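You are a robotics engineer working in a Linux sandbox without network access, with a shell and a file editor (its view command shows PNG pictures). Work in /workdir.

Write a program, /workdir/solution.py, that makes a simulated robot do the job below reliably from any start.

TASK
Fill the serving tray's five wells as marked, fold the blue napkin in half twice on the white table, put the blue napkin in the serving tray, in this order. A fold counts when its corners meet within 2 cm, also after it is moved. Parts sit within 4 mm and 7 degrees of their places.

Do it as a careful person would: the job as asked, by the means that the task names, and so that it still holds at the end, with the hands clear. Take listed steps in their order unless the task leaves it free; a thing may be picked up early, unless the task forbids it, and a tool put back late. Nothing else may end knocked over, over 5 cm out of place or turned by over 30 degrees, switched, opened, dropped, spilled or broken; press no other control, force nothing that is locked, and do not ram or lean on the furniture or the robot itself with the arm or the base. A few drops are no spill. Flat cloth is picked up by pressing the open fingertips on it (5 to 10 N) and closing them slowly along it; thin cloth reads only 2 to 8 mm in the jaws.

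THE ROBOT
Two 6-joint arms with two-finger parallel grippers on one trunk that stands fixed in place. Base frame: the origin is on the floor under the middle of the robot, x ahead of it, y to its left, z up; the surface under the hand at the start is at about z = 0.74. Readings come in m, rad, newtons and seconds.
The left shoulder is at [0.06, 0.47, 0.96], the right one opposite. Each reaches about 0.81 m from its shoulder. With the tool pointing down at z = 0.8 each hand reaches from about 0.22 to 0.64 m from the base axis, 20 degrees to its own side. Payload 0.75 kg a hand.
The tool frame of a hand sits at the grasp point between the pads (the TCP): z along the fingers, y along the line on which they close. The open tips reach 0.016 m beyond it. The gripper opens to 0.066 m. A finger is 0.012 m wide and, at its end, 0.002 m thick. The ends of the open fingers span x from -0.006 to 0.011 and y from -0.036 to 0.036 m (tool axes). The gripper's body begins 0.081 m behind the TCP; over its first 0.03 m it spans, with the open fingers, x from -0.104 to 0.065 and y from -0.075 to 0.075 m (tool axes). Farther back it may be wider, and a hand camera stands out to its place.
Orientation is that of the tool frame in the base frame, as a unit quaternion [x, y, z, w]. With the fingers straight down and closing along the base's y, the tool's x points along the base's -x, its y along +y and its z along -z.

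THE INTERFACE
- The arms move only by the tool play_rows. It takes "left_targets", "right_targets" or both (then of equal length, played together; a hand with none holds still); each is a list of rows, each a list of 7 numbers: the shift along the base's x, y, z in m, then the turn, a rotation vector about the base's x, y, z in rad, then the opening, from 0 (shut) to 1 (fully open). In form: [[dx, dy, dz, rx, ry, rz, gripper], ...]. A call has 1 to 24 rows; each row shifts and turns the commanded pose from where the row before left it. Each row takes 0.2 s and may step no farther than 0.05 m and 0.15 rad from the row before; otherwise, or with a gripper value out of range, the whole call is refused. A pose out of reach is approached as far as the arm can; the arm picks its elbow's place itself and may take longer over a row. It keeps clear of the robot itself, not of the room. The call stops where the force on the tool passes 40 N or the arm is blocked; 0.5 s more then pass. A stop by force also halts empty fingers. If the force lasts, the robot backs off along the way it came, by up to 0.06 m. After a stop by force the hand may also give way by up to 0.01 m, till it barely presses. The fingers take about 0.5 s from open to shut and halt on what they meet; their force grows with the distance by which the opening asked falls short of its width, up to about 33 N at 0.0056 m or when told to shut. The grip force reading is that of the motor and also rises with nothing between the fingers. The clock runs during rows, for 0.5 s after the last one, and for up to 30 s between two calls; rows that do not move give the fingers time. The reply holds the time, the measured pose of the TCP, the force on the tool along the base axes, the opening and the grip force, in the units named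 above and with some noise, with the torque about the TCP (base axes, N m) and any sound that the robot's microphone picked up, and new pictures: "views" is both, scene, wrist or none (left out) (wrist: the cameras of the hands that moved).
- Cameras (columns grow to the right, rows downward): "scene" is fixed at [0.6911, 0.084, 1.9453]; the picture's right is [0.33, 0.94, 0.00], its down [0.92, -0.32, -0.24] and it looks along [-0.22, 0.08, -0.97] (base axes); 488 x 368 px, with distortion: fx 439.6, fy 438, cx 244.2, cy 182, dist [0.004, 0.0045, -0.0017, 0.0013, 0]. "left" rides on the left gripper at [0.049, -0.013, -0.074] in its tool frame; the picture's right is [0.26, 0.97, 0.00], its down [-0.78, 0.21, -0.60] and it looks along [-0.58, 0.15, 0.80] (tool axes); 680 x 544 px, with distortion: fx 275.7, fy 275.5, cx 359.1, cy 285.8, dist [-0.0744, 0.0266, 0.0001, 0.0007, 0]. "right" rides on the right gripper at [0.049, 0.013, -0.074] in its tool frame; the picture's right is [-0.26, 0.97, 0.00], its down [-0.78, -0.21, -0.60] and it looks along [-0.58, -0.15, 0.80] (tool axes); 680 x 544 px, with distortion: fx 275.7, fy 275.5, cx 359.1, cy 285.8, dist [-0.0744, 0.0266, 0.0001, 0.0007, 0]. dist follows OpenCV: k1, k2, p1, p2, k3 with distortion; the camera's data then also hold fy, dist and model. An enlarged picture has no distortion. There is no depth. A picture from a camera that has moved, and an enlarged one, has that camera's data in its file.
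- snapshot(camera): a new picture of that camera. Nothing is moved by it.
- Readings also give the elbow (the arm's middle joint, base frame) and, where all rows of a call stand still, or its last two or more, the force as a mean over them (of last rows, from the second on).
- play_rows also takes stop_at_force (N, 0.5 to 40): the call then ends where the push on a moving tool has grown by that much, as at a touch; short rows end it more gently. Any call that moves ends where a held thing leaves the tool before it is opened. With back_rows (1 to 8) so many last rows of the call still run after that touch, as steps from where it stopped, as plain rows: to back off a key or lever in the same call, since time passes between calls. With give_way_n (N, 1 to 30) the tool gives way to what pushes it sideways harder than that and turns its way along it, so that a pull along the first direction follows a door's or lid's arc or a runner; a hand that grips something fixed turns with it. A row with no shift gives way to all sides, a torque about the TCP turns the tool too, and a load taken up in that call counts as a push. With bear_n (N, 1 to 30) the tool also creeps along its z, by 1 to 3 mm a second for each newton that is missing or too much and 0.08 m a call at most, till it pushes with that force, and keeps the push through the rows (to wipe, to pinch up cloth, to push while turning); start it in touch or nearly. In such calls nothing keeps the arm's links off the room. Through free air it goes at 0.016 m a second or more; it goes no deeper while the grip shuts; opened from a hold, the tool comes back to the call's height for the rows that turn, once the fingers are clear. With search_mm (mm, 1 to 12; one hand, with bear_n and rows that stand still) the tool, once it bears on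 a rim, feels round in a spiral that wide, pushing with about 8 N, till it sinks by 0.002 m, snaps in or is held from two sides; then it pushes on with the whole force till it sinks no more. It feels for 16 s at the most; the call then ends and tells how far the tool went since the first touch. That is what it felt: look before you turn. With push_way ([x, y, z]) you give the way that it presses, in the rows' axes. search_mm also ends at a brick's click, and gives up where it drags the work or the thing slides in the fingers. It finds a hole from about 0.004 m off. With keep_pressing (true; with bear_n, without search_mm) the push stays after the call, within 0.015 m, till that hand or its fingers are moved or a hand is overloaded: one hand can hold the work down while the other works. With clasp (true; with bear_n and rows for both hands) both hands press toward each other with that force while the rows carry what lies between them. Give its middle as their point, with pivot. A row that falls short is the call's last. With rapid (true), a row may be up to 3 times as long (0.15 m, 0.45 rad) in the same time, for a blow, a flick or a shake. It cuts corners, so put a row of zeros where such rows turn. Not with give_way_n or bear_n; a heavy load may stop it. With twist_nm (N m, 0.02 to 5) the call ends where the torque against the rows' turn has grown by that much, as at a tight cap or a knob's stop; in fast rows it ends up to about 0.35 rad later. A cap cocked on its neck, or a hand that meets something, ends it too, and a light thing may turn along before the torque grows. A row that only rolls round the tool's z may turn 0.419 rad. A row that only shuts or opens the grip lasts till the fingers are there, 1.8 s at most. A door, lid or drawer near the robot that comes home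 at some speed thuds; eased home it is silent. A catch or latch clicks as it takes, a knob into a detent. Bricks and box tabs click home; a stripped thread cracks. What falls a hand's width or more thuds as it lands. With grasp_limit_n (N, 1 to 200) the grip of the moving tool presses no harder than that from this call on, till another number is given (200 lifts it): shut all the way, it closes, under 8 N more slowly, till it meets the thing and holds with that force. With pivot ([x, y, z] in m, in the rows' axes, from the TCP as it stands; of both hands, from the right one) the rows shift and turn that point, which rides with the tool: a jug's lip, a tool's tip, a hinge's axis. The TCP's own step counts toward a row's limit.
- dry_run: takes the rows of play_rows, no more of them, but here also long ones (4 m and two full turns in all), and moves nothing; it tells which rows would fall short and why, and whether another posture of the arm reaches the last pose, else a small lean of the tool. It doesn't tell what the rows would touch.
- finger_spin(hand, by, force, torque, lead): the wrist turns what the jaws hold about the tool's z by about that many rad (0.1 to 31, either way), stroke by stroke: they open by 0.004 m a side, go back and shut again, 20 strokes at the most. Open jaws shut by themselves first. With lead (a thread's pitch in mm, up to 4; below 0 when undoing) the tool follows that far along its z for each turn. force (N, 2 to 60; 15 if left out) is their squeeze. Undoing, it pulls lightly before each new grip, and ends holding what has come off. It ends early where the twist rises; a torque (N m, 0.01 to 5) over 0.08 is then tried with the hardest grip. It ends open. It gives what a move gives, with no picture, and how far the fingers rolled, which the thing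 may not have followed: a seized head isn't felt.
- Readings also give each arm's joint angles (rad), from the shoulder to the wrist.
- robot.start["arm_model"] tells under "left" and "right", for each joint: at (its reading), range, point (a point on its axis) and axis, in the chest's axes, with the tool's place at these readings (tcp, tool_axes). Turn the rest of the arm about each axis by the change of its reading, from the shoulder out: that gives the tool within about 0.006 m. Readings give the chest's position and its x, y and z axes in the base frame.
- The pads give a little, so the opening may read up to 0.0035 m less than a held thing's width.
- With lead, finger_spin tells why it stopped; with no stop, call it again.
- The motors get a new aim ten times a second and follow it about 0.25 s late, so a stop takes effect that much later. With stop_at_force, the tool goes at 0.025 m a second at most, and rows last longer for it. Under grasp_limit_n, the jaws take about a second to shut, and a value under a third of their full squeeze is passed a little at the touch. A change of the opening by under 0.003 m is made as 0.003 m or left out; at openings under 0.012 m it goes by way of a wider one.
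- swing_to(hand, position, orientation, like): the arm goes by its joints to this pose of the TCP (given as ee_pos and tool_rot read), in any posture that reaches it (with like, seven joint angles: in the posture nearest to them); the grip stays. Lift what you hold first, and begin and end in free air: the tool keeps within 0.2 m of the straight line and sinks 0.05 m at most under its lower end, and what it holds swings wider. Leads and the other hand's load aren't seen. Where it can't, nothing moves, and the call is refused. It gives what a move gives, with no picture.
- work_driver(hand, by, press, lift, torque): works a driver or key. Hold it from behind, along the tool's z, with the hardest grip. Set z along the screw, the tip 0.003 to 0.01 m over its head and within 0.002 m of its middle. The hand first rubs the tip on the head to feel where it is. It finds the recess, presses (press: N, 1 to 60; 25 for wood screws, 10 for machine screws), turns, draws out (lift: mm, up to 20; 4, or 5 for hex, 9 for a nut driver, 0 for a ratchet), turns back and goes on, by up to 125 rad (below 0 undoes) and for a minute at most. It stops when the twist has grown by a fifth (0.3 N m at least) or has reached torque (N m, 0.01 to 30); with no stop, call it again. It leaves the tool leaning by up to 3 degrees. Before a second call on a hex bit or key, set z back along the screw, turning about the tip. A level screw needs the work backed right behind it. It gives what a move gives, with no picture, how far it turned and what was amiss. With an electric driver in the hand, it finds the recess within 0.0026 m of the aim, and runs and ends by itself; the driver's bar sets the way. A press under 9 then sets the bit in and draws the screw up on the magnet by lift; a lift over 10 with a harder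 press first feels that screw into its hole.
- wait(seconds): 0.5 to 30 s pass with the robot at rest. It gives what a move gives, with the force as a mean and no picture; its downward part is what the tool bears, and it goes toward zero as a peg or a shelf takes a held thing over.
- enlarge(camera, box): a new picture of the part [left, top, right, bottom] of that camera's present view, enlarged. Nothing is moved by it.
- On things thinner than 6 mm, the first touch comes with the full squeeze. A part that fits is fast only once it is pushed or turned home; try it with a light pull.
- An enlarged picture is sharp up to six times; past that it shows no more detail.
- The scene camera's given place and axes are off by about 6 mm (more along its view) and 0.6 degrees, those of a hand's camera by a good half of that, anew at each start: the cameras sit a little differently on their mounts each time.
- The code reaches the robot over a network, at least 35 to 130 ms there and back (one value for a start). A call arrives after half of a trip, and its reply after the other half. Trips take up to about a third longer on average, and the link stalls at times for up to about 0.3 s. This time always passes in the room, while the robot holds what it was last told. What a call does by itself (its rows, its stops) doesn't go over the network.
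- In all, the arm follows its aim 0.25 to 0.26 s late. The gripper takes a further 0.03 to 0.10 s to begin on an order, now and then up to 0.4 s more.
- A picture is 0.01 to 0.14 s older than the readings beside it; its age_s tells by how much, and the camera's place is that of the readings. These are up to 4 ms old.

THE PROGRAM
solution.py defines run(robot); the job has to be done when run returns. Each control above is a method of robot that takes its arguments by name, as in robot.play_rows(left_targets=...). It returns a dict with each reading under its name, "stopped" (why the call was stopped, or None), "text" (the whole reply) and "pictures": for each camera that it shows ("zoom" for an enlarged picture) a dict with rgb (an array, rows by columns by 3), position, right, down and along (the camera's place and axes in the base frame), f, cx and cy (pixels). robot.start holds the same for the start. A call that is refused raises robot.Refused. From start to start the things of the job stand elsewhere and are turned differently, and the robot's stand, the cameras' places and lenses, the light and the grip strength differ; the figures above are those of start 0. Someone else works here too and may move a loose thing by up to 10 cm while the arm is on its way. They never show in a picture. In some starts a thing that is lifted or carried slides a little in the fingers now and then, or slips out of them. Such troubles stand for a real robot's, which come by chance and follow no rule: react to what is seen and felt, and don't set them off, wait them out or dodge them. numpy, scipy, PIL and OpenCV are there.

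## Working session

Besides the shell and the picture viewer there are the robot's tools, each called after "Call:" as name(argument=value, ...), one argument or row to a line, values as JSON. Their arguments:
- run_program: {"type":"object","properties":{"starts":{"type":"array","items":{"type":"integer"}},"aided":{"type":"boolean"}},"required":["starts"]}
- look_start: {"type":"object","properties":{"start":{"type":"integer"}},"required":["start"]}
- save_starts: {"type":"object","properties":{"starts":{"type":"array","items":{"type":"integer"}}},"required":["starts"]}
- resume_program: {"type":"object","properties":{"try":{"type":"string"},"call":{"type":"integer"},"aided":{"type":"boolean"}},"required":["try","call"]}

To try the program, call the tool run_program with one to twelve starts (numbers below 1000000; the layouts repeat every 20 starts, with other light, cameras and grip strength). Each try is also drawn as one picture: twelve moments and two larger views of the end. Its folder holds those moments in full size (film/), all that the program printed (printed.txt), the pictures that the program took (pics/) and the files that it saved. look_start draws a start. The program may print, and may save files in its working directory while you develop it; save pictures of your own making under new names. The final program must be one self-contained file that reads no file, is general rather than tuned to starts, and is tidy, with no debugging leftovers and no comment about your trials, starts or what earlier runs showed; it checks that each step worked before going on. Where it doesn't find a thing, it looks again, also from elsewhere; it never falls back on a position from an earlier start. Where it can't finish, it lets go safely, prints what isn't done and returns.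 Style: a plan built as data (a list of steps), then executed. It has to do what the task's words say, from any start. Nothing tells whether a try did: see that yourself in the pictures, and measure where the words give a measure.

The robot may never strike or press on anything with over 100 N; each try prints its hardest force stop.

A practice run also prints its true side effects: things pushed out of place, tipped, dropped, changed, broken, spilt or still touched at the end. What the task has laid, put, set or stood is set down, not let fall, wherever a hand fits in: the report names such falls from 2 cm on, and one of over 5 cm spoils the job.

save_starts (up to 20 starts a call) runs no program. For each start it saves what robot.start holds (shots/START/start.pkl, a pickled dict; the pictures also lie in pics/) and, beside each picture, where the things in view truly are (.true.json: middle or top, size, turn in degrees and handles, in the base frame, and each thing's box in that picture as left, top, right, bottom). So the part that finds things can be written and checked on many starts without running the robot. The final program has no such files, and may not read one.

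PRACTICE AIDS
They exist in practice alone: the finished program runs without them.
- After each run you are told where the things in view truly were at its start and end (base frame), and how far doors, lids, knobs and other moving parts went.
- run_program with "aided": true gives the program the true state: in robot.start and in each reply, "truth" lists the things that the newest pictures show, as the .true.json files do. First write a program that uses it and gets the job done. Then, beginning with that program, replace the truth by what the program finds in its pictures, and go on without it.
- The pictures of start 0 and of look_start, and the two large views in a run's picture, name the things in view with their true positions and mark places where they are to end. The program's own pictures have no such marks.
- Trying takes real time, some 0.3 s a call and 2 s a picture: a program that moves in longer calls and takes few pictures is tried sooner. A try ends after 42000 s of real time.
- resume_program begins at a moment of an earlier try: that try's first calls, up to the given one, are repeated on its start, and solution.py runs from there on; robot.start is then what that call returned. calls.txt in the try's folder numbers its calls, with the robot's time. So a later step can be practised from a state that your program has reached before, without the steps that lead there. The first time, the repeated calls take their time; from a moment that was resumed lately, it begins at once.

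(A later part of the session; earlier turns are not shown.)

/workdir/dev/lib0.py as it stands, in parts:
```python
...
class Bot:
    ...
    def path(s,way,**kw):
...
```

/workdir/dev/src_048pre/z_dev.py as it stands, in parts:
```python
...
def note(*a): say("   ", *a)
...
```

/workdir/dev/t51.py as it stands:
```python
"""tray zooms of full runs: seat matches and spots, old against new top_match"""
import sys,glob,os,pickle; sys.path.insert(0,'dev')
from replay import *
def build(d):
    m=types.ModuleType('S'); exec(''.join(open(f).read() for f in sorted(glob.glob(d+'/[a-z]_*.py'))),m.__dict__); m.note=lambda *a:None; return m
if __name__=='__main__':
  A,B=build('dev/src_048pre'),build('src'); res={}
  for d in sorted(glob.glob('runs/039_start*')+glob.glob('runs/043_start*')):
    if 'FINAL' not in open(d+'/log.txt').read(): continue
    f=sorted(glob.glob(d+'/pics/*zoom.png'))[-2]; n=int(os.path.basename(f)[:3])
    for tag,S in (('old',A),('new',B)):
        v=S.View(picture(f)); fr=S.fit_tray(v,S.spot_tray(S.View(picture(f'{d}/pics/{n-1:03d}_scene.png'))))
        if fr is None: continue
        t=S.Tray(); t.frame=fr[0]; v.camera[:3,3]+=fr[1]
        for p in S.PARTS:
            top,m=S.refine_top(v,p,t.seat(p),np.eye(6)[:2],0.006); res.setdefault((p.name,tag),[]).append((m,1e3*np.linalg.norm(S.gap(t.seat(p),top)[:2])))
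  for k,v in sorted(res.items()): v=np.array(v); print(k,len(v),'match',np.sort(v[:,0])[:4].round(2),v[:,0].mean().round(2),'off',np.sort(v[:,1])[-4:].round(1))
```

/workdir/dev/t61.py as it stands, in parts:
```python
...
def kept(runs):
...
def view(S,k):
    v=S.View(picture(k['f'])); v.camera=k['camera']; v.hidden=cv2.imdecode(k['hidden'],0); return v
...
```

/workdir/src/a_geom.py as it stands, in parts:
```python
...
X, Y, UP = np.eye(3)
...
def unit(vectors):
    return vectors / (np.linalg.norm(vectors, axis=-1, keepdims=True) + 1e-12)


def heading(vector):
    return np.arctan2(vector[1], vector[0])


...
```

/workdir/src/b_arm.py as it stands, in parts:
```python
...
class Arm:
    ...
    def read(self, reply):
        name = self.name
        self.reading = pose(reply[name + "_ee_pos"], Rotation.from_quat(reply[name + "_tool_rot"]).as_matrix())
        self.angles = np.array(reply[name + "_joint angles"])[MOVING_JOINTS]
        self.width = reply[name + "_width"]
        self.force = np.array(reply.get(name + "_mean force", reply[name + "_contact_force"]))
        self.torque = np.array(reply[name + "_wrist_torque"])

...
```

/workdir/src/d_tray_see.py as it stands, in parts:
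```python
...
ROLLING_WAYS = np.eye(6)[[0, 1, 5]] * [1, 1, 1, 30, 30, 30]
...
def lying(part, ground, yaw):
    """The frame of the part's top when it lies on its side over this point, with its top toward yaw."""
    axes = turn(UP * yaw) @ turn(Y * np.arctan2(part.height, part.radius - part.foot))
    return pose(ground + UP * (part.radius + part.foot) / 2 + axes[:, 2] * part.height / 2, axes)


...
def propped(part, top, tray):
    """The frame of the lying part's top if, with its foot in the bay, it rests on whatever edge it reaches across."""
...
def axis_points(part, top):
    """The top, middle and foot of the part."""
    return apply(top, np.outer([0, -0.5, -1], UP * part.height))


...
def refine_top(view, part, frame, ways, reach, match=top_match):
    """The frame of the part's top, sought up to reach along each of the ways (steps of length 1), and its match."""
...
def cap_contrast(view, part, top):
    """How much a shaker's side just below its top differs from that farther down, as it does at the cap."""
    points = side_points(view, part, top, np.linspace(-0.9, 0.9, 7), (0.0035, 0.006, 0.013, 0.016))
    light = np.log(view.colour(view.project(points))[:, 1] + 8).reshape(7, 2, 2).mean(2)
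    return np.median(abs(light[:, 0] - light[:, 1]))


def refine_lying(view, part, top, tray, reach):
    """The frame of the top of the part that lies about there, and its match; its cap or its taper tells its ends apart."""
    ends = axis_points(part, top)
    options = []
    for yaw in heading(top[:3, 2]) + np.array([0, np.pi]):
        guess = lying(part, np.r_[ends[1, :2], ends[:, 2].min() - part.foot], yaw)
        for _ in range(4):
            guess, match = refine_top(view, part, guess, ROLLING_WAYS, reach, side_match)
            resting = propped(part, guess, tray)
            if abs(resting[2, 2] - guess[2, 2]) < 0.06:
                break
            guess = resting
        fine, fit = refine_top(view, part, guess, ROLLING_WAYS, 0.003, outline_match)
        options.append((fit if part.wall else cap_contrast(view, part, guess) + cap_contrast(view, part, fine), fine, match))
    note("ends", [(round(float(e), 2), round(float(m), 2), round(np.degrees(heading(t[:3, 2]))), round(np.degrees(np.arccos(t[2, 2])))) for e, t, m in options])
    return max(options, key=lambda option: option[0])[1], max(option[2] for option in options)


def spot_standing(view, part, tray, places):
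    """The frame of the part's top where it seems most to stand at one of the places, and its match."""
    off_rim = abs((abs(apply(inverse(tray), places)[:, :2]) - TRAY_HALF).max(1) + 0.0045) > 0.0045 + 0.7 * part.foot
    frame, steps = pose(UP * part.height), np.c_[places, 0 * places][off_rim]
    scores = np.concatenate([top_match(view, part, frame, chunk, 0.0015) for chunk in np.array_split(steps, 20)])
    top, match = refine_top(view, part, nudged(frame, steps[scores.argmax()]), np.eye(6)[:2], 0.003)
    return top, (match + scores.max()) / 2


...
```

```bash
cd /workdir && cat dev/t62.py && cat dev/e24.py && cat dev/e22.py && cat dev/clean.py
```

```text
import sys; sys.path.insert(0,'/workdir/dev')
from t61 import *
S=build('/workdir/src'); Z={}; UP=S.UP
for k in sorted(kept(sys.argv[1].split(',')),key=lambda k:k['part']):
    if k['truth']['tilt']>100: continue
    p=next(p for p in S.PARTS if p.name==k['part']); v=view(S,k); L=[]; S.note=lambda *a:L.append(a)
    z=S.View(picture(k['zoom'])); n=int(os.path.basename(k['zoom'])[:3]); fr=S.fit_tray(z,S.spot_tray(S.View(picture(k['zoom'][:-12]+f'{n-1:03d}_scene.png'))))
    top,m=S.refine_lying(v,p,k['top'],fr[0],0.01); e=L[-1][1]
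    if (top[:3,2]@k['top'][:3,2]<0)!=(k['tilts'][-1]>150) or top[2,2]>0.15 or min(e[0][0],e[1][0])>0.8*max(e[0][0],e[1][0]): print(k['tag'][4:],p.name[:4],'FLIP'*(k['tilts'][-1]>150),k['truth']['tilt'],e)
def knock(body, tray, part, rng):
    """test setup: lays the part down in a random direction"""
    arm = body.left
    pick, _ = choose_grips(arm, tray, part, [])
    held = take_part(body, tray, part, pick)
    if held is None: return say("KNOCK not taken")
    for _ in range(400):
        spot = apply(tray.frame, BAY_MIDDLE + rng.uniform(-1, 1, 3) * [0.12, 0.095, 0]); yaw = rng.uniform(0, 2 * np.pi)
        a = inverse(held)[:3, 1]; h = held @ pose(axes=turn(UP * (heading(a) - np.pi / 2 + np.pi * rng.integers(2))))
        top = standing(part, spot + 0.003 * UP, yaw, np.arctan2(2 * part.foot, part.height) + 0.25); place = top @ inverse(h)
        end = lying(part, spot + level(yaw) * (part.height / 2 + part.foot), yaw)
        pts = apply(end, np.concatenate([part.radius * ring(12) - UP * d for d in (0, part.height)])); pts[:, 2] = 0.755
        if unease(arm, tray, part, place, FULL_OPENING) < 3 and tray.clearance(pts, part) > 0.005 and abs(arm.angles_for(place)[5] - arm.angles[5]) < 2.5: break
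    else: say("KNOCK no place"); return put_back(body, tray, part, held)
    try: body.travel({arm: carry_way(arm, tray, part, held, raised(place, 0.04)) + [place]}, step=0.03)
    except Trouble as t: say("KNOCK", t)
    body.grip({arm: FULL_OPENING}, rows=5); body.move({arm: raised(arm.tool, 0.07)}, step=0.02)
def ptruth(part):
    t = next(t for n, t in TRUTH.items() if part.name in n and "label" not in n and "well" not in n and "tilt" in t); return t["centre"], t["tilt"]
def trial(robot):
    if start_number() >= 60:
        drive(robot, lambda s: {}, lambda step: step.action not in (get_bearings, fill_well))
        return [say("RESULT", part.name, ptruth(part)) for part in PARTS]
    spy = Spy(robot); body, tray = Body(spy), Tray(); s = start_number(); rng = np.random.default_rng(s + 1000)
    pickle.dump(robot.start, open("start.pkl", "wb"))
    get_bearings(body, tray)
    for part in [(SALT, PEPPER, BUTTER), (PEPPER, SALT, GLASS), (PEPPER, DIP, SALT)][s % 3]:
        say("STEP", part.name, CALLS[0])
        if part in tray.seated: continue
        try:
            knock(body, tray, part, rng); get_bearings(body, tray); say("KNOCKED", part.name, CALLS[0], ptruth(part), part in tray.tops and (ints(apply(tray.top(part), -UP * part.height / 2)), bool(lies(tray.top(part)))))
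            fill_well(body, tray, part); say("RESULT", part.name, ptruth(part))
        except Trouble as t: say("TROUBLE", t, ptruth(part))
def nip_trial(body, tray, weave):
    V["depths"] = V["depths"][:V.get("tries", 1)]
    try: take_closed_corner(body, weave); print("CAUGHT", round(1e3 * body.right.width, 1))
    except Trouble as t: print("MISSED", t)
def trial(robot): drive(robot, lambda s: {})
"""Builds the clean solution.py from src/ without the development aids."""
import re, glob, sys, json, runpy
DEV = r'(?:note|say|trace|nap|state|spread|map_truth|keep)\(|hands\(body\)'
V = json.load(open("dev/V.json"))
out = []
for path in sorted(glob.glob("src/[a-y]_*.py")):
    for line in open(path).read().split("\n")[:-1]:
        text = line.strip()
        if re.match(rf'(?:for [^:]*: |if [^:]*: )?(?:{DEV})', text) or text.endswith("#D"): continue
        out.append(re.sub(rf'; (?:{DEV}).*$', '', line))
text = "\n".join(out) + "\n"
text = re.sub(r'V\["(\w+)"\]', lambda m: repr(V[m.group(1)]), text)
text = text.replace("except Trouble as t:", "except Trouble:")
target = sys.argv[1] if len(sys.argv) > 1 else "solution.py"
open(target, "w").write(text)
m = runpy.run_path(target); assert "run" in m
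print("clean", len(out), "lines; longest", max(map(len, out)), "; left over:", re.findall(rf'\b(?:{DEV})', text))
```

```bash
cd /workdir && cat src/f_fold.py src/g_carry.py
```

```text
# ---------------------------------------------------------------- taking hold of cloth

# A pinch: the tool's pose and opening as the fingertips meet the table, and its pose at each width while they shut.
Pinch = namedtuple("Pinch", "tool opening at")
THINNEST_HOLD = 0.0009


def astride(arm, point, yaw, opening, spare=0.012):
    """A pinch in which both fingers gather the cloth toward the point between them."""
    tool = tip_at(point, pointing_down(yaw))
    tool = arm.leaning(tool, tool[:3, 1], spare)
    return Pinch(tool, opening, lambda width: tool)


def nip(anchor, outward, opening, axes, tilt, lag):
    """A pinch in which one finger stays on the cloth at the anchor and the other one sweeps the border up against it.

    The hand tilts, so that the sweeping finger keeps to the bare table.
    """
    tilted = turn(np.cross(UP, outward) * tilt)

    def at(width):
        sweeper = on_table(anchor) + outward * (width - lag * min(1, (opening - width) / 0.018)) + UP * 0.006 * abs(axes[2, 0])
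        return tip_at(sweeper - tilted @ outward * width / 2, tilted @ axes[:3, :3])

    return Pinch(at(opening), opening, at)


def backed_off(arm, tool):
    return arm.leaning(raised(tool @ pose(-0.05 * UP), 0.045), tool[:3, 1], 0.006)


def lift_off(body, arms):
    body.move({arm: [raised(arm.tool, 0.025), backed_off(arm, arm.tool)] for arm in arms}, step=0.025)


def press(body, edges, pinches, force, hover, tries=1, **options):
    """Presses the open fingertips on the cloth; False if the hand cameras do not find its edges where they were.

    With more than one try, a hand that lands off its place or with one finger higher is set down anew.
    """
    body.travel({arm: [cruising(arm, arm.tool), backed_off(arm, each.tool)] for arm, each in pinches.items()},
                {arm: each.opening for arm, each in pinches.items()}, views="wrist")
    goals = {}
    for arm, each in pinches.items():
        if arm.take_bearings(body.hand_view(arm), lambda eye: edges, 0.002 * (hover > 0.02)) is None:
            return False
        out = level(arm.bearing(each.tool[:3, 3]))
        give = np.r_[-(0.0004 + 0.00045 * force) * out, 0.009 * np.cross(UP, out)]
        goals[arm] = raised(nudged(each.tool, give, apply(each.tool, TIP)), hover)
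    for left_over in range(tries)[::-1]:
        body.travel(goals)
        body.play({arm: [arm.reading_for(goal)] * (6 + int(hover / 0.003)) for arm, goal in goals.items()},
                  bear_n=force, push_way=DOWN, views="wrist", **options)
        for arm, goal in list(goals.items()):
            tool = pinches[arm].tool
            error = np.r_[(apply(arm.tool, TIP) - apply(tool, TIP)) * [1, 1, 0], gap(tool, arm.tool)[3:]]
            note("pressed", arm.name, 1e3 * (apply(arm.tool, TIP) - apply(tool, TIP)), np.degrees(error[3:]))
            goals[arm] = nudged(goal, -0.8 * error, apply(goal, TIP))
            if abs(error[:3] @ tool[:3, 1]) < 0.002 and abs(error[3:] @ np.cross(UP, tool[:3, 1])) < 0.0095:
                del goals[arm]
        if not goals or not left_over:
            return True
        lift_off(body, goals)


def drag(body, edges, holds, shift, force):
    """Presses the open fingertips on the cloth and draws it along by the shift, or till it is taut."""
    if press(body, edges, holds, force, 0.012):
        body.play({arm: straight(arm.aim, pose(arm.aim[:3, 3] + shift, arm.aim), 0.006) for arm in holds}, bear_n=force, push_way=DOWN)
        for arm, each in holds.items(): note("dragged", arm.name, 1e3 * (apply(arm.tool, TIP) - apply(each.tool, TIP)))
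        lift_off(body, holds)


def pinch(body, edges, pinches, force, hover, tries=1):
    """Shuts the pressed fingertips along the cloth; False, with the cloth let go again, if one has caught nothing."""
    def sweep(shares):
        widths = {arm: np.r_[np.linspace(each.opening, 0.013, 11), np.zeros(4)][shares] for arm, each in pinches.items()}
        ways = {arm: [nudged(arm.aim, gap(each.at(arm.opening), each.at(width))) for width in widths[arm]] for arm, each in pinches.items()}
        body.play(ways, widths, bear_n=force, push_way=DOWN, views="wrist")

    if not press(body, edges, pinches, force, hover, tries):
        return False
    sweep(np.arange(1, 15))
    for arm, each in pinches.items(): note("closed", arm.name, 1e3 * (apply(arm.tool, TIP) - apply(each.at(0), TIP)), np.degrees(gap(each.at(0), arm.tool)[3:]), "WIDTH", round(1e3 * arm.width, 1))
    nap("closed")
    missed = [arm for arm in pinches if arm.width < THINNEST_HOLD]
    if missed:
        lift_off(body, missed)
        pinches = {arm: each for arm, each in pinches.items() if arm not in missed}
        if pinches:
            sweep(np.arange(10, -1, -1))
            lift_off(body, pinches)
    return not missed


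def check_hold(arms):
    if min(arm.width for arm in arms) < THINNEST_HOLD:
        raise Trouble("the napkin has slipped out of the fingers")


def let_go(body, arm, outward, opening, way_off=((0, 0.03), (0, 0.08))):
    """Opens the hand so that the finger on the cloth's side stays and the held tail can fall outward.

    Then the hand leaves by these steps outward and up.
    """
    apart = arm.tool[:3, 1] * np.sign(arm.tool[:3, 1] @ outward)
    widths = np.linspace(0.014, opening, 4)
    tools = [pose(arm.tool[:3, 3] + apart * width / 2, arm.tool) for width in widths]
    body.play({arm: [arm.reading_for(tool) for tool in tools]}, {arm: widths}, views="wrist")
    nap("opened")
    body.move({arm: [arm.leaning(pose(out * outward + height * UP) @ tools[-1], spare=0.004) for out, height in way_off]}, step=0.015, views="wrist")


# ---------------------------------------------------------------- the first fold

CREASE_X, HANGING = 0.364, 0.1575
SCOOP_WAYS = np.radians([-42, -50, -86])
SCOOP_LEAN, SCOOP_OPENING, SCOOP_HEIGHT, HOLD_LEAN = np.radians(57), 0.055, 0.005, np.radians(47)


def scooping(tip, way, lean, opening):
    """The tool with one finger under the other and the lower one's tip at this point, leant along the heading way."""
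    tilt = turn(np.cross(level(way), UP) * lean)
    return tip_at(tip + tilt @ level(way) * opening / 2, tilt @ pointing_down(way - np.pi / 2))


def lower_tip(arm):
    return apply(arm.tool, TIP - Y * arm.width / 2)


def draw_clear(body, tray, cloth):
    """Draws the open napkin to the right if it lies too near the tray for the left hand; True if it lay clear."""
    arm, (frame, _) = body.right, cloth.box()
    side = cloth.border(frame[:3, 3], frame[:3, 1])
    hand = apply(astride(body.left, side - 0.024 * frame[:3, 1], heading(-frame[:3, 1]), 0.05).tool, hand_points(0.05))
    for way in np.arange(0, 0.12, 0.01):
        if min(tray.clearance(points - way * Y) for points in (hand, cloth.outline)) > 0.018 + 0.015 * (way > 0):
            break
    note("draw clear", way)
    hold = astride(arm, cloth.border(frame[:3, 3], -frame[:3, 1]) + 0.035 * frame[:3, 1], heading(frame[:3, 1]), 0.062)
    if way:
        drag(body, cloth.edges, {arm: hold}, -(way + 0.008) * Y, 4)
    return not way


def smooth(body, cloth):
    """Draws the open napkin's near half toward the robot, so that a ridge in its middle flattens out."""
    frame, _ = cloth.box()
    points = {arm: apply(frame, [-0.08, -0.13 * arm.hand, 0]) for arm in body.arms.values()}
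    drag(body, cloth.edges, {arm: astride(arm, point, arm.bearing(point), 0.05) for arm, point in points.items()}, -0.045 * frame[:3, 0], 4)


def take_sides(body, tray, weave):
    """Pinches the open napkin at the middles of its left and right side; returns the two pinches."""
    left, right, ridged = body.left, body.right, False
    for attempt in range(8):
        park(body, body.arms.values(), attempt % 2)
        try:
            cloth = see_napkin(body, 0.0015)
            if ridged:
                ridged = False
                smooth(body, cloth)
                continue
            if attempt < 3 and not draw_clear(body, tray, cloth):
                continue
            weave.learn(cloth); map_truth(weave)
        except Trouble:
            continue
        points = {left: weave.at(0, HALF_SIDE - 0.024), right: weave.at(0, 0.018 - HALF_SIDE)}
        line = points[left] - points[right]
        pinches = {arm: astride(arm, point, heading(line * arm.hand), 0.047) for arm, point in points.items()}
        if pinch(body, cloth.edges, pinches, 4, 0.01, 4):
            return pinches
        ridged = True
    raise Trouble("the open napkin is not found or not caught")


def crease_end(arm, tray):
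    """How far to the left the folded napkin can be held, with room for the hand to lie low along its end."""
    def hand(ahead, way, lean=SCOOP_LEAN, opening=SCOOP_OPENING):
        tool = scooping(np.array([CREASE_X + ahead, 0.17 * ahead, TABLE_Z + 0.004]), way, lean, opening)
        return apply(tool, np.r_[hand_points(opening), arm.wrist + grid(*[[-0.04, 0, 0.04]] * 3)])

    points = np.concatenate([hand(0, SCOOP_WAYS[0]), hand(0.04, SCOOP_WAYS[1]), hand(0.085, SCOOP_WAYS[1]),
                             *[hand(0.13, way) for way in np.linspace(*SCOOP_WAYS[1:], 4)], hand(0.13, SCOOP_WAYS[2], HOLD_LEAN, 0)])
    return next((y for y in np.arange(0.045, -0.04, -0.005) if tray.clearance(points + y * Y) > 0.016), -0.04)


def fold_once(body, tray, weave):
    """Hangs the napkin by the middles of its sides and lays it down doubled, with the crease toward the robot.

    The left hand turns its wrist over on the way, and stays with its lower finger under the crease's end.
    """
    left, right = body.left, body.right
    spots = {arm: each.tool for arm, each in take_sides(body, tray, weave).items()}
    origin = flat(apply(spots[left], TIP), heading(apply(spots[left], TIP) - apply(spots[right], TIP)) - np.pi / 2)
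    left_y = crease_end(left, tray); note("left_y", left_y)

    def hands(frame):
        return {arm: arm.leaning(frame @ inverse(origin) @ spot, spare=0.012) for arm, spot in spots.items()}

    def above(ahead, height, roll=0.0):
        return pose([CREASE_X + ahead, left_y, TABLE_Z + height] + left.shift * [1, 1, 0], turn(-Y * roll))

    body.travel({arm: raised(arm.tool, 0.04) for arm in spots}, step=0.02)
    run = 1.18 * HANGING + 0.03
    top, start = pose(origin[:3, 3] - 0.02 * X + UP * (HANGING + 0.024), origin), above(run, HANGING + 0.024, 0.13)
    poses = [hands(frame) for frame in [between(origin, top, 0.5), top] + [between(top, start, k / 4) for k in range(1, 5)]]
    body.move({arm: [each[arm] for each in poses] for arm in spots}, step=0.025, rest=2, views="wrist")
    nap("hanging")
    check_hold(spots)
    frames = [start]
    for frame in (above(run / 2 + 0.015, HANGING / 2 + 0.02, 0.2), above(0.03, 0.018, 0.26), above(0, 0.009, 0.26)):
        frames += straight(frames[-1], frame, 0.018)
    poses = [hands(frame) for frame in frames]
    tips = np.array([apply(each[left], TIP) for each in poses])
    last = left.reading_for(scooping(tips[-1], SCOOP_WAYS[0], np.radians(44), 0), -1)
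    tips += np.linspace(apply(left.aim, TIP) - tips[0], apply(last, TIP) - tips[-1], len(tips))
    wrist = left.angles_for(last, -1)[3:]
    way = left.wrist_way(left.angles_for(left.aim), [wrist[0], 0.2, wrist[2]], [tips[0]] * 10)
    body.play({left: way + way[-1:]})
    over = left.wrist_way(left.angles_for(way[-1], 1), [wrist[0], -0.2, wrist[2]], [tips[0]] * 2)[-1]
    body.swing(left, over, -1)
    way = left.wrist_way(left.angles_for(over, -1), wrist, tips[1:])
    body.play({left: way + way[-1:], right: [right.reading_for(each[right]) for each in poses[1:]]}, views="wrist")
    nap("laid")
    check_hold(spots)
    if left.angles[4] > 0:
        raise Trouble("the left wrist did not stay turned over")
    body.move({right: raised(right.tool, 0.003)}, {right: 0.02}, rest=1)
    away = [hands(above(*place))[right] for place in ((-0.022, 0.02, 0.13), (-0.03, 0.05), (-0.02, 0.1))]
    body.move({right: away}, step=0.025)
    strip = see_strip(body, weave)
    spread("fold1", weave.frame)
    sides = apply(inverse(weave.frame), [strip.border(weave.at(0.06, y), way * weave.frame[:3, 0]) for y in (-0.14, 0.1) for way in (-1, 1)])
    note("sides", ints(sides[:, 0]))
    if np.ptp(sides[:, 0]) > HALF_SIDE + 0.035:
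        raise Trouble("the corners of the first fold do not meet")


def see_strip(body, weave):
    """Looks at the napkin folded once, with the right hand out of the way, and finds the frame of its upper layer."""
    for place in (0, 1):
        park(body, [body.right], place)
        try:
            strip = see_napkin(body, 0.0035)
            frame, sides = strip.box()
            weave.follow(strip, frame @ pose([sides[0] / 2 - HALF_SIDE - 0.004, 0, 0]), lambda threads: threads[:, 0] > 0.05)
            return strip
        except Trouble:
            if place:
                raise


def flat_edges(strip, weave, left_end):
    """The edges of the upper layer's squares where it lies flat, up to this far to the left."""
    local = apply(inverse(weave.frame), strip.edges.points)
    return strip.edges[(local[:, 0] > 0.04) & (local[:, 1] < left_end)]


# ---------------------------------------------------------------- the second fold

OPEN_TAIL = 0.036
NIP_DEPTHS, NIP_WAY, NIP_LEAN = (0.027, 0.032, 0.029, 0.036, 0.032, 0.04), np.radians(32), np.radians(44)

# Places on the way down as the end is laid over: how far short of its goal and how high the left hand is, then how far
# ahead of it and above it the right hand is. The right hand leaves some slack, or the lower layer would turn.
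LAY_OVER = ((0.145, 0.156, -0.011, -0.008), (0.052, 0.07, 0.0, -0.003))
LAY_DOWN = ((0.002, 0.022, -0.002, 0.0), (-0.002, 0.014, -0.003, 0.0))
WAY_OFF_CORNER = ((0.008, 0.008), (0.017, 0.018), (0.028, 0.03), (0.04, 0.05), (0.045, 0.08))


def take_open_corner(body, tray, weave):
    """Slides the left hand's lower finger along under the strip's end and shuts on both layers near the open corner.

    The right hand holds the strip down meanwhile.
    """
    arm, opening = body.left, SCOOP_OPENING
    for attempt in range(3):
        strip = see_strip(body, weave)
        pin = astride(body.right, weave.at(0.1, -0.03), heading(weave.frame[:3, 1]), 0.06)
        if press(body, flat_edges(strip, weave, 0.13), {body.right: pin}, 3, 0.012, keep_pressing=True):
            break
    frame = weave.frame
    first, (plough, last) = SCOOP_WAYS[0], SCOOP_WAYS[1:] + heading(frame[:3, 0])
    start = lower_tip(arm)
    low = on_table(start) + UP * SCOOP_HEIGHT + 0.006 * level(first)
    goal = weave.at(HALF_SIDE - 0.042, HALF_SIDE - 0.023) + UP * SCOOP_HEIGHT
    state("pinned", arm, low, frame)
    shares = np.linspace(0.2, 1, 5)
    tools = [scooping(start + (low - start) * share, first, np.radians(44 + 13 * share ** 2), opening * share) for share in shares]
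    body.play({arm: [arm.reading_for(tool) for tool in tools + tools[-1:]]}, {arm: [0.0, *np.maximum(opening * shares, 0.013)]}, views="wrist")
    state("open", arm, low, frame)
    arm.correct()
    turned = low + 0.3 * (goal - low) + 0.35 * frame[:3, 1] * ((goal - low) @ frame[:3, 1])
    tools = [scooping(low + share * (turned - low), first + share * (plough - first), SCOOP_LEAN, opening) for share in shares]
    body.glide(arm, tools + [scooping(tip, plough, SCOOP_LEAN, opening) for tip in ((turned + goal) / 2, goal)], 0.008, views="wrist")
    state("slid", arm, goal, frame)
    body.glide(arm, [scooping(goal, way, SCOOP_LEAN, opening) for way in np.linspace(plough, last, 8)[1:]], 0.01, views="wrist")
    state("round", arm, goal, frame)
    widths, shares = [*np.linspace(opening, 0.013, 5)[1:], 0.0, 0.0, 0.0], [0.3, 0.55, 0.8, 1, 1, 1, 1]
    tools = [scooping(goal + UP * share * (0.011 - SCOOP_HEIGHT), last, SCOOP_LEAN + share * (HOLD_LEAN - SCOOP_LEAN), width)
             for share, width in zip(shares, widths)]
    body.play({arm: [arm.reading_for(tool) for tool in tools]}, {arm: widths}, views="wrist")
    state("shut", arm, goal, frame)
    lift_off(body, [body.right])
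    check_hold([arm])


def take_closed_corner(body, weave):
    """Nips the crease's left end with the right hand; returns where the nipped place lay, and how far from the end."""
    arm = body.right
    for depth in NIP_DEPTHS:
        strip = see_strip(body, weave)
        across, along = weave.frame[:3, 0], weave.frame[:3, 1]
        anchor = strip.border(weave.at(0, HALF_SIDE - 0.045), -across) + 0.025 * across + (0.045 - depth) * along
        state("seen", body.left, weave.at(HALF_SIDE, HALF_SIDE), weave.frame)
        outward = level(heading(along) + NIP_WAY)
        hold = nip(anchor, outward, depth + 0.023, pointing_down(heading(outward) - np.pi / 2, NIP_LEAN), 0.035, 0.0035)
        if pinch(body, flat_edges(strip, weave, 0.12), {arm: hold}, 3, 0.016):
            hands(body)
            body.move({arm: tip_at(anchor + 0.004 * across + 0.04 * UP, hold.tool)}, step=0.015, rest=1, views="wrist")
            note("test lift", round(1e3 * arm.width, 1))
            if arm.width > THINNEST_HOLD + 0.0003:
                return anchor, depth
            body.move({arm: tip_at(anchor + 0.01 * UP, hold.tool)}, step=0.015)
            let_go(body, arm, outward, 0.04)
    raise Trouble("the napkin's closed corner is not caught")


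def follow_end(body, weave):
    """Shifts the weave's frame to where the strip's right end has slid, if that end is in sight."""
    point, along = weave.at(0.16, -HALF_SIDE), weave.frame[:3, 1]
    area = point[:2] - [0.22, 0.14], point[:2] + [0.06, 0.14]
    view = body.scene_view(grid(*np.transpose(area), [TABLE_Z]))
    with suppress(Trouble):
        slid = Cloth(view, TABLE_Z + 0.002, area).border(point, -along, 0.008) - point; note("end slid", ints(slid @ along))
        if np.linalg.norm(slid) < 0.025:
            weave.frame = pose(slid + 0.002 * along) @ weave.frame


def fold_again(body, tray, weave):
    """Lifts the strip's left end by both corners, draws the strip along, and lays that end over on the other one."""
    left, right = body.left, body.right
    see_strip(body, weave)
    held = (weave.at(HALF_SIDE, HALF_SIDE) - apply(left.tool, TIP)) @ weave.frame[:3, :3]; note("held", ints(held))
    anchor, depth = take_closed_corner(body, weave)
    tips = {right: anchor, left: on_table(apply(left.tool, TIP))}
    across = weave.frame[:3, 0]
    origin = flat(tips[left], heading(across))
    holds = {arm: inverse(origin) @ tip_at(tip + (arm is right) * 0.002 * across, arm.tool) for arm, tip in tips.items()}

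    def carry(frames, step, leads=((0, 0),) * 3, **options):
        """Takes both holds through the frames, the right one ahead and higher by the leads."""
        body.travel({arm: [arm.leaning(frame @ pose(np.r_[0, -lead, rise] * (arm is right)) @ hold, spare=0.004)
                           for frame, (lead, rise) in zip(frames, leads)] for arm, hold in holds.items()}, step=step, **options)
        hands(body)
        check_hold(holds)

    def laid(back, height):
        return flat(weave.at(HALF_SIDE, -HALF_SIDE), heading(weave.frame[:3, 0])) @ pose([-held[0] - 0.001, OPEN_TAIL + back, height])

    carry([origin @ pose([0, 0, 0.05])], 0.02, views="wrist")
    top = pose([origin[0, 3], 0.14 + left.shift[1], TABLE_Z + 0.19])
    carry([origin @ pose([0, 0.01, 0.11]), top], 0.025, [(0, -0.008)] * 2, views="wrist")
    drawn = see_napkin(body, 0.0035)
    end = drawn.outline[drawn.outline[:, 1] < drawn.outline[:, 1].min() + 0.06]
    guess = flat([end[:, 0].max() - HALF_SIDE - 0.003, end[:, 1].min() + HALF_SIDE + 0.005], 0.0)
    weave.follow(drawn, guess, lambda threads: (threads[:, 0] > 0.05) & (threads[:, 1] < -0.06))
    state("drawn", left, weave.at(HALF_SIDE, -HALF_SIDE), weave.frame); note("yaw", np.degrees(heading(weave.frame[:3, 0])), np.degrees(heading(across)))
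    holds[right][:2, 3] += [-0.005, depth - OPEN_TAIL - apply(inverse(origin), anchor)[1]]
    carry([laid(*place[:2]) for place in LAY_OVER], 0.02, [place[2:] for place in LAY_OVER], views="both")
    state("half", left, weave.at(HALF_SIDE, -HALF_SIDE), weave.frame)
    follow_end(body, weave)
    carry([laid(*place[:2]) for place in LAY_DOWN], 0.012, [place[2:] for place in LAY_DOWN], views="both")
    state("laid", left, weave.at(HALF_SIDE, -HALF_SIDE), weave.frame)
    let_go(body, right, -weave.frame[:3, 1], 0.044)
    park(body, [right])
    let_go(body, left, -weave.frame[:3, 1], 0.046, WAY_OFF_CORNER)
    spread("left off", weave.frame)
    body.move({left: left.leaning(top @ holds[left], spare=0.004)})
    body.swing(left, left.reading_for(pose([0.36, 0.25, 1.0], pointing_down(-1.6)), 1), 1)
    under = weave.at(np.array([0, HALF_SIDE]), -HALF_SIDE)
    see_square(body, weave, 0.0)
    misses = weave.at(np.array([0, -HALF_SIDE]), HALF_SIDE) - under
    say("FOLD2 misses closed, open", ints(misses[:, :2]))
    if np.linalg.norm(misses, axis=1).max() > 0.035:
        raise Trouble("the corners of the second fold do not meet")


def see_square(body, weave, floor):
    """Looks at the napkin folded twice, with the hands out of the way, and finds the frame of its upper layer."""
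    for place in (0, 1):
        park(body, body.arms.values(), place)
        try:
            square = see_napkin(body, floor + 0.007)
            frame, sides = square.box()
            guess = frame @ pose([sides[0] / 2 - HALF_SIDE - 0.005, HALF_SIDE + 0.005 - sides[1] / 2, 0], turn(np.pi * UP))
            weave.follow(square, guess, lambda threads: (threads[:, 0] < -0.05) & (threads[:, 1] > 0.05))
            return square
        except Trouble as t:
            note("see_square", t)
            if place:
                raise


# ---------------------------------------------------------------- laying the napkin in the tray

SPINE_HOLD, TOWED_LENGTH = 0.034, 0.135


def towing(start, end):
    """Frames for a hand that tows a flat thing from lying behind the frame start to lying behind the frame end."""
    tails = [apply(start, -TOWED_LENGTH * Y), apply(end, -(TOWED_LENGTH + 0.06) * Y)]
    length = np.linalg.norm(tails[1] - tails[0])
    curve = CubicHermiteSpline([0, length], tails, [start[:3, 1], end[:3, 1]])
    frames = [flat(curve(way), heading(curve(way, 1)) - np.pi / 2) @ pose(TOWED_LENGTH * Y) for way in np.arange(0.006, length, 0.012)]
    return frames + straight(frames[-1], end, 0.012)


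def towing_heights(tray, frames):
    """How high the napkin's leading edge has to be at each frame to pass over the rim and the parts."""
    ways = np.r_[0, np.cumsum(np.linalg.norm(np.diff([frame[:3, 3] for frame in frames], axis=0), axis=1))]
    needs = np.full(len(frames), 0.062)
    for index, frame in enumerate(frames):
        for part in tray.tops:
            aside, ahead, height = apply(inverse(frame), tray.top(part)[:3, 3])
            if abs(aside) < 0.095 + part.radius and abs(ahead) < 0.025 + part.radius:
                needs[index] = max(needs[index], height + 0.04)
    heights = (needs - 0.7 * abs(ways - ways[:, None])).max(1)
    return np.minimum(heights, np.minimum(0.035 + 1.2 * ways, FLOOR_TOP + 0.012 + 0.9 * (ways[-1] - ways)))


def bay_frame(tray):
    """The frame of the napkin's place in the tray, with y along the side of the tray that runs to the left."""
    middle, yaw = apply(tray.frame, BAY_MIDDLE), heading(tray.frame[:3, 0])
    frame = flat(middle, wrap(4 * yaw) / 4)
    if tray.frame[:3, 1] @ frame[:3, 1] < -0.7:
        return flat(middle + 0.035 * tray.frame[:3, 0], wrap(4 * yaw) / 4)
    return frame


def lay_in_tray(body, tray, weave):
    """Nips the folded napkin by its spine, lifts that over the rim and tows the rest after it into the tray."""
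    arm = body.left
    for attempt in range(3):
        tray.survey(body)
        square = see_square(body, weave, 0.0); spread("before carry", weave.frame)
        frame, sides = square.box(); note("stack", ints(frame[:2, 3]), ints(sides), np.degrees(heading(frame[:3, 0])))
        ahead = -weave.frame[:3, 1]
        anchor = square.border(frame[:3, 3], ahead, 0.03) - (SPINE_HOLD + 0.005 * attempt) * ahead
        hold = nip(anchor, ahead, min(FULL_OPENING, SPINE_HOLD + 0.018 + 0.003 * attempt), astride(arm, anchor, heading(ahead) - np.pi / 2, 0).tool, 0.157, 0.005)
        if pinch(body, square.edges[(square.edges.points - anchor) @ ahead < -0.01], {arm: hold}, 4, 0.022):
            break
    else:
        raise Trouble("the folded napkin is not caught")
    start = flat(apply(arm.tool, TIP), heading(ahead) - np.pi / 2)
    frames = towing(start, bay_frame(tray) @ pose(Y * ((anchor - frame[:3, 3]) @ ahead + 0.012)))
    tools = [arm.leaning(tip_at(apply(each, UP * height), each @ pose(axes=pointing_down(0))), spare=0.008)
             for each, height in zip(frames, towing_heights(tray, frames))]
    note("room", round(1e3 * min(tray.clearance(apply(tool, hand_points(0))) for tool in tools[:-3])), ints(towing_heights(tray, frames)))
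    tools = [raised(arm.tool, 0.02)] + tools
    for way in np.array_split(np.arange(len(tools)), 4):
        body.travel({arm: [tools[index] for index in way]}, step=0.02, views="both"); spread("towing")
        check_hold([arm])
    let_go(body, arm, frames[-1][:3, 1], 0.04)


def check_tray(body, tray, weave):
    """Looks whether the parts are still in their wells and the napkin lies flat within the rim."""
    tray.survey(body)
    square = see_square(body, weave, FLOOR_TOP); spread("END", weave.frame)
    local = apply(inverse(tray.frame), square.outline) - BAY_MIDDLE
    say("FINAL seated", len(tray.seated), "margins", ints(BAY_HALF + local.min(0)[:2]), ints(BAY_HALF - local.max(0)[:2]), "sides", ints(square.box()[1]))
    if len(tray.seated) < len(PARTS):
        raise Trouble("a part has left its well")
    if (abs(local[:, :2]) - BAY_HALF).max() > 0.015:
        raise Trouble("the napkin lies over the tray's rim")


# ---------------------------------------------------------------- the plan

Step = namedtuple("Step", "what action things")


def make_plan():
    weave = Weave()
    return [Step("find the tray and its parts", get_bearings, ()),
            *[Step(f"stand the {part.name} in its well", fill_well, (part,)) for part in PARTS],
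            Step("fold the napkin in half", fold_once, (weave,)),
            Step("take the folded napkin's open corner", take_open_corner, (weave,)),
            Step("fold the napkin in half again", fold_again, (weave,)),
            Step("lay the napkin in the tray", lay_in_tray, (weave,)),
            Step("check the filled tray", check_tray, (weave,))]


def stand_down(body):
    """Sets down what the hands hold, lets go, and takes them away."""
    holders = {arm: 0.0 for arm in body.arms.values() if arm.opening == 0 and arm.width > THINNEST_HOLD}
    for _ in range(3 if holders else 0):
        body.grip(holders, rows=24, bear_n=2, push_way=DOWN)
    for arm in holders:
        body.grip({arm: min(FULL_OPENING, arm.width + 0.02)}, rows=4)
        body.move({arm: raised(arm.tool, 0.1)}, step=0.02)


def run(robot):
    body, tray, plan = Body(robot), Tray(), make_plan()
    for index, step in enumerate(plan):
        try:
            step.action(body, tray, *step.things)
        except (Trouble, robot.Refused) as trouble:
            print(f"Stopped: {trouble}.\nNot done: {'; '.join(each.what for each in plan[index:])}.")
            with suppress(Trouble, robot.Refused):
                stand_down(body)
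            return
        print(f"Done: {step.what}.")
```

```bash
cd /workdir && cat dev/t61.py && export OMP_NUM_THREADS=1 && time python3 dev/t62.py 050
```

```text
"""hand views of lying parts with the true direction"""
import sys,time,re; sys.path.insert(0,'/workdir/dev')
from t51 import *
def kept(runs):
    out=[]
    for d in sorted(sum((glob.glob(f'/workdir/runs/{r}_start*') for r in runs),[])):
        if not os.path.exists(d+'/kept.pkl'): continue
        run,s=os.path.basename(d).split('_start'); c=calls(run,int(s)); f=open(d+'/kept.pkl','rb')
        ids=sorted({int(os.path.basename(x).split('_')[0]) for x in glob.glob(d+'/pics/*.png')})[1:]
        ids=dict(zip([i for i,(a,k,r) in enumerate(c,1) if a in('snapshot','enlarge') or k.get('views') not in (None,'none')],ids))
        while True:
            try: k=pickle.load(f)
            except EOFError: break
            if k['kind']!='lying': continue
            k['f']=f"{d}/pics/{ids[k['call']]:03d}_left.png"; k['tag']=f"{run}_{s}/{k['call']}"
            name=k['part']; tl=[t['tilt'] for i in range(k['call'],min(len(c),k['call']+6)) for t in (c[i][2].get('truth') or []) if name in t['name'] and 'tilt' in t and 'label' not in t['name']]
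            k['tilts']=tl; z=max(i for i in ids if i<k['call'] and c[i-1][0]=='enlarge'); k['zoom']=f"{d}/pics/{ids[z]:03d}_zoom.png"; out.append(k)
    return out
def view(S,k):
    v=S.View(picture(k['f'])); v.camera=k['camera']; v.hidden=cv2.imdecode(k['hidden'],0); return v
if __name__=='__main__':
    S=build('/workdir/src'); T=[]
    for k in kept(['050']):
        if not re.search(sys.argv[1],k['part']) or k['truth']['tilt']>100: continue
        p=next(p for p in S.PARTS if p.name==k['part']); v=view(S,k); top,m=S.refine_top(v,p,k['top'],S.ROLLING_WAYS,0.008,S.side_match)
        mid=v.project(S.axis_points(p,top)); x,y=mid[1].astype(int); im=cv2.copyMakeBorder(cv2.imread(k['f']),200,200,200,200,0); r=85
        t=cv2.resize(im[y+200-r:y+200+r,x+200-r:x+200+r],(240,240)); cv2.circle(t,((mid[0]-[x-r,y-r])*240/2/r).astype(int),2,(0,0,255),-1)
        cv2.putText(t,f"{k['tag'][4:]} {k['tilts'][-1:]}",(3,14),0,0.5,(0,255,255),1); T.append(t)
    T+=[0*T[0]]*(-len(T)%6); cv2.imwrite('dev/t.png',np.vstack([np.hstack(T[i:i+6]) for i in range(0,len(T),6)]))
6/128 butt FLIP 86 [(0.61, 0.83, -92, 85), (0.74, 0.85, 95, 85)]
2/72 dip   87 [(0.59, 0.8, 14, 86), (0.48, 0.69, -164, 86)]
14/49 pepp  90 [(0.19, 0.56, -149, 90), (0.5, 0.57, 31, 90)]
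1/175 salt  90 [(1.27, 0.69, -94, 90), (1.03, 0.66, 85, 90)]
real	0m32.860s
user	0m31.876s
sys	0m1.064s
```

```bash
cd /workdir && cat > dev/t65.py <<'E'
import sys; sys.path.insert(0,'/workdir/dev')
from t61 import *
S=build('/workdir/src'); UP=S.UP
for k in sorted(kept(sys.argv[1].split(',')),key=lambda k:k['part']):
    if k['truth']['tilt']>100 or 'shaker' not in k['part']: continue
    p=next(p for p in S.PARTS if p.name==k['part']); v=view(S,k)
    top=k['top']; ends=S.axis_points(p,top); out=[]
    for yaw in S.heading(top[:3,2])+np.array([0,np.pi]):
        g=S.lying(p,np.r_[ends[1,:2],ends[:,2].min()-p.foot],yaw)
        g,m=S.refine_top(v,p,g,S.ROLLING_WAYS,0.01,S.side_match); f,fit=S.refine_top(v,p,g,S.ROLLING_WAYS,0.003,S.outline_match)
        d=S.unit(v.camera[:3,3]-f[:3,3])@f[:3,2]
        h=S.refine_top(v,p,f,np.eye(6)[:2],0.003,S.close_match)[1] if d>0.52 else -1
        out.append((round(d,2),round(h,2),round(S.cap_contrast(v,p,g)+S.cap_contrast(v,p,f),2)))
    print(k['tag'][4:],p.name[:4],'FLIP'*(k['tilts'][-1]>150),k['truth']['tilt'],[tuple(map(float,o)) for o in out])
E
OMP_NUM_THREADS=1 python3 dev/t65.py 050
```

```text
0/61 pepp  90 [(0.52, -1.0, 1.059999942779541), (-0.72, -1.0, 0.18000000715255737)]
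0/86 pepp  90 [(0.09, -1.0, 1.399999976158142), (-0.42, -1.0, 0.15000000596046448)]
0/100 pepp  90 [(-0.17, -1.0, 1.4900000095367432), (-0.18, -1.0, 0.10000000149011612)]
1/36 pepp  90 [(0.21, -1.0, 1.0), (-0.51, -1.0, 0.07999999821186066)]
1/50 pepp  90 [(-0.1, -1.0, 1.309999942779541), (-0.25, -1.0, 0.029999999329447746)]
12/67 pepp  90 [(-0.15, -1.0, 1.2000000476837158), (-0.21, -1.0, 0.11999999731779099)]
14/35 pepp  90 [(-0.29, -1.0, 1.4800000190734863), (-0.09, -1.0, 0.15000000596046448)]
14/49 pepp  90 [(0.69, 0.1599999964237213, 0.1899999976158142), (-0.81, -1.0, 0.5)]
2/18 pepp  90 [(-0.42, -1.0, 1.5499999523162842), (0.08, -1.0, 0.28999999165534973)]
2/32 pepp  90 [(-0.08, -1.0, 1.2799999713897705), (-0.26, -1.0, 0.07999999821186066)]
4/20 pepp  90 [(0.58, 0.6899999976158142, 0.8700000047683716), (-0.82, -1.0, 0.5799999833106995)]
6/58 pepp  90 [(-0.07, -1.0, 1.3799999952316284), (-0.26, -1.0, 0.23999999463558197)]
63/58 pepp  90 [(0.27, -1.0, 1.0800000429153442), (-0.55, -1.0, 0.3499999940395355)]
63/72 pepp  90 [(-0.16, -1.0, 1.0299999713897705), (-0.2, -1.0, 0.10999999940395355)]
0/18 salt  90 [(0.55, 0.38999998569488525, 0.9399999976158142), (-0.76, -1.0, 0.07999999821186066)]
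1/98 salt FLIP 90 [(0.5, -1.0, 0.07999999821186066), (-0.72, -1.0, 1.2200000286102295)]
1/166 salt  90 [(-0.24, -1.0, 0.6800000071525574), (-0.11, -1.0, 0.18000000715255737)]
1/175 salt  90 [(0.48, -1.0, 1.2699999809265137), (-0.77, -1.0, 0.44999998807907104)]
2/116 salt  90 [(-0.12, -1.0, 1.4800000190734863), (-0.22, -1.0, 0.25)]
3/18 salt  90 [(0.01, -1.0, 1.25), (-0.35, -1.0, 0.14000000059604645)]
4/62 salt  90 [(-0.14, -1.0, 1.3200000524520874), (-0.2, -1.0, 0.05999999865889549)]
6/19 salt  90 [(0.0, -1.0, 1.2899999618530273), (-0.34, -1.0, 0.07999999821186066)]
```

```bash
cd /workdir && python3 - <<'E'
p='src/d_tray_see.py'; s=open(p).read()
old=s[s.index('def refine_lying'):s.index('def spot_standing')]
new='''def refine_lying(view, part, top, tray, reach):
    """The frame of the top of the part that lies about there, and its match.

    Its taper or its cap tells its ends apart; the cap counts for less the more it is seen end-on.
    """
    ends, options = axis_points(part, top), []
    end_on = abs(unit(view.camera[:3, 3] - ends[1]) @ top[:3, 2])
    for turned, doubt in ((0.0, 0.0), (np.pi, end_on)):
        guess = lying(part, np.r_[ends[1, :2], ends[:, 2].min() - part.foot], heading(top[:3, 2]) + turned)
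        for _ in range(4):
            guess, match = refine_top(view, part, guess, ROLLING_WAYS, reach, side_match)
            resting = propped(part, guess, tray)
            if abs(resting[2, 2] - guess[2, 2]) < 0.06:
                break
            guess = resting
        fine, fit = refine_top(view, part, guess, ROLLING_WAYS, 0.003, outline_match)
        if part.holes:
            fit = cap_contrast(view, part, guess) + cap_contrast(view, part, fine) - doubt
        options.append((fit, fine, match))
    note("ends", [(round(float(e), 2), round(float(m), 2), round(np.degrees(heading(t[:3, 2]))), round(np.degrees(np.arccos(t[2, 2])))) for e, t, m in options])
    return max(options, key=lambda option: option[0])[1], max(option[2] for option in options)


'''
open(p,'w').write(s.replace(old,new))
E
OMP_NUM_THREADS=1 python3 dev/t62.py 050; dev/build.sh dev/e24.py; cat dev/t56.py | head -40
```

```text
6/128 butt FLIP 86 [(0.61, 0.83, -92, 85), (0.74, 0.85, 95, 85)]
2/72 dip   87 [(0.59, 0.8, 14, 86), (0.48, 0.69, -164, 86)]
built
"""detection on the labelled zooms (unique scenes)"""
import sys,time,re; sys.path.insert(0,'/workdir/dev')
from t51 import *
from multiprocessing import Pool
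S=build('/workdir/src')
def one(z):
    v=S.View(picture(z['f'])); v.camera[:3,3]+=z['shift']; t=S.Tray(); t.frame=z['frame']; L=[]
    S.note=lambda *a:L.append(a); t0=time.time()
    tops={p:t.seat(p) for p in S.PARTS if t.is_seated(v,p)}; seated=set(tops)
    for p in S.PARTS:
        top=None if p in tops else S.spot_part(v,p,t.frame,tops,[])
        if top is not None: tops[p]=top
    out={}
    for p in S.PARTS:
        c,tilt=z['truth'][p.name]; c=np.array(c)
        es=[(np.linalg.norm(S.apply(tops[q],-S.UP*q.height/2)[:2]+z['off']-c[:2]),q) for q in ((S.SALT,S.PEPPER) if p.holes else (p,)) if q in tops]
        e,q=min(es,key=lambda x:x[0],default=(9,p))
        out[p.name]=dict(e=e,lies=q in tops and bool(S.lies(tops[q])),seated=q in seated,log=[round(float(a[4]),2) for a in L if a[1]==q.name and a[0]=='spotted'],light=q in tops and S.side_light([v],q,tops[q]))
    return dict(z=z,out=out,t=time.time()-t0)
if __name__=='__main__':
    Z=[]; seen=set()
    for z in pickle.load(open('dev/zooms.pkl','rb')):
        key=(z['f'].split('/pics')[0],*[(tuple(np.round(np.array(c)*40)),t>40) for c,t in z['truth'].values()])
        if re.search(sys.argv[1],z['f']) and key not in seen and not re.search(r'049_start7/pics/(?!003)',z['f']): Z.append(z); seen.add(key)
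    with Pool(2) as p: R=p.map(one,Z,2)
    pickle.dump(R,open('dev/t56.pkl','wb'))
    print(len(R),'time',np.percentile([r['t'] for r in R],[50,90,100]).round(1))
    for r in R:
        for p in S.PARTS:
            o=r['out'][p.name]; c,tilt=r['z']['truth'][p.name]
            inwell=np.linalg.norm(S.apply(S.inverse(r['z']['frame']),np.array(c)-[*r['z']['off'],0])[:2]-[p.well_x,S.WELL_Y])<0.008 and tilt<7
            if o['e']>0.008 or o['lies']!=(tilt>40) or o['seated']!=inwell:
                print(r['z']['f'].split('runs/')[1][:-9],p.name,c[2],tilt,'inwell'*int(inwell),round(1e3*o['e']),'lies'*o['lies'],'seated'*o['seated'],o['log'])
    for n in ('salt shaker','pepper shaker'): print(n,'lying lights',sorted(round(float(r['out'][n]['light']),2) for r in R if r['out'][n]['lies'] and r['out'][n]['e']<0.01))
```

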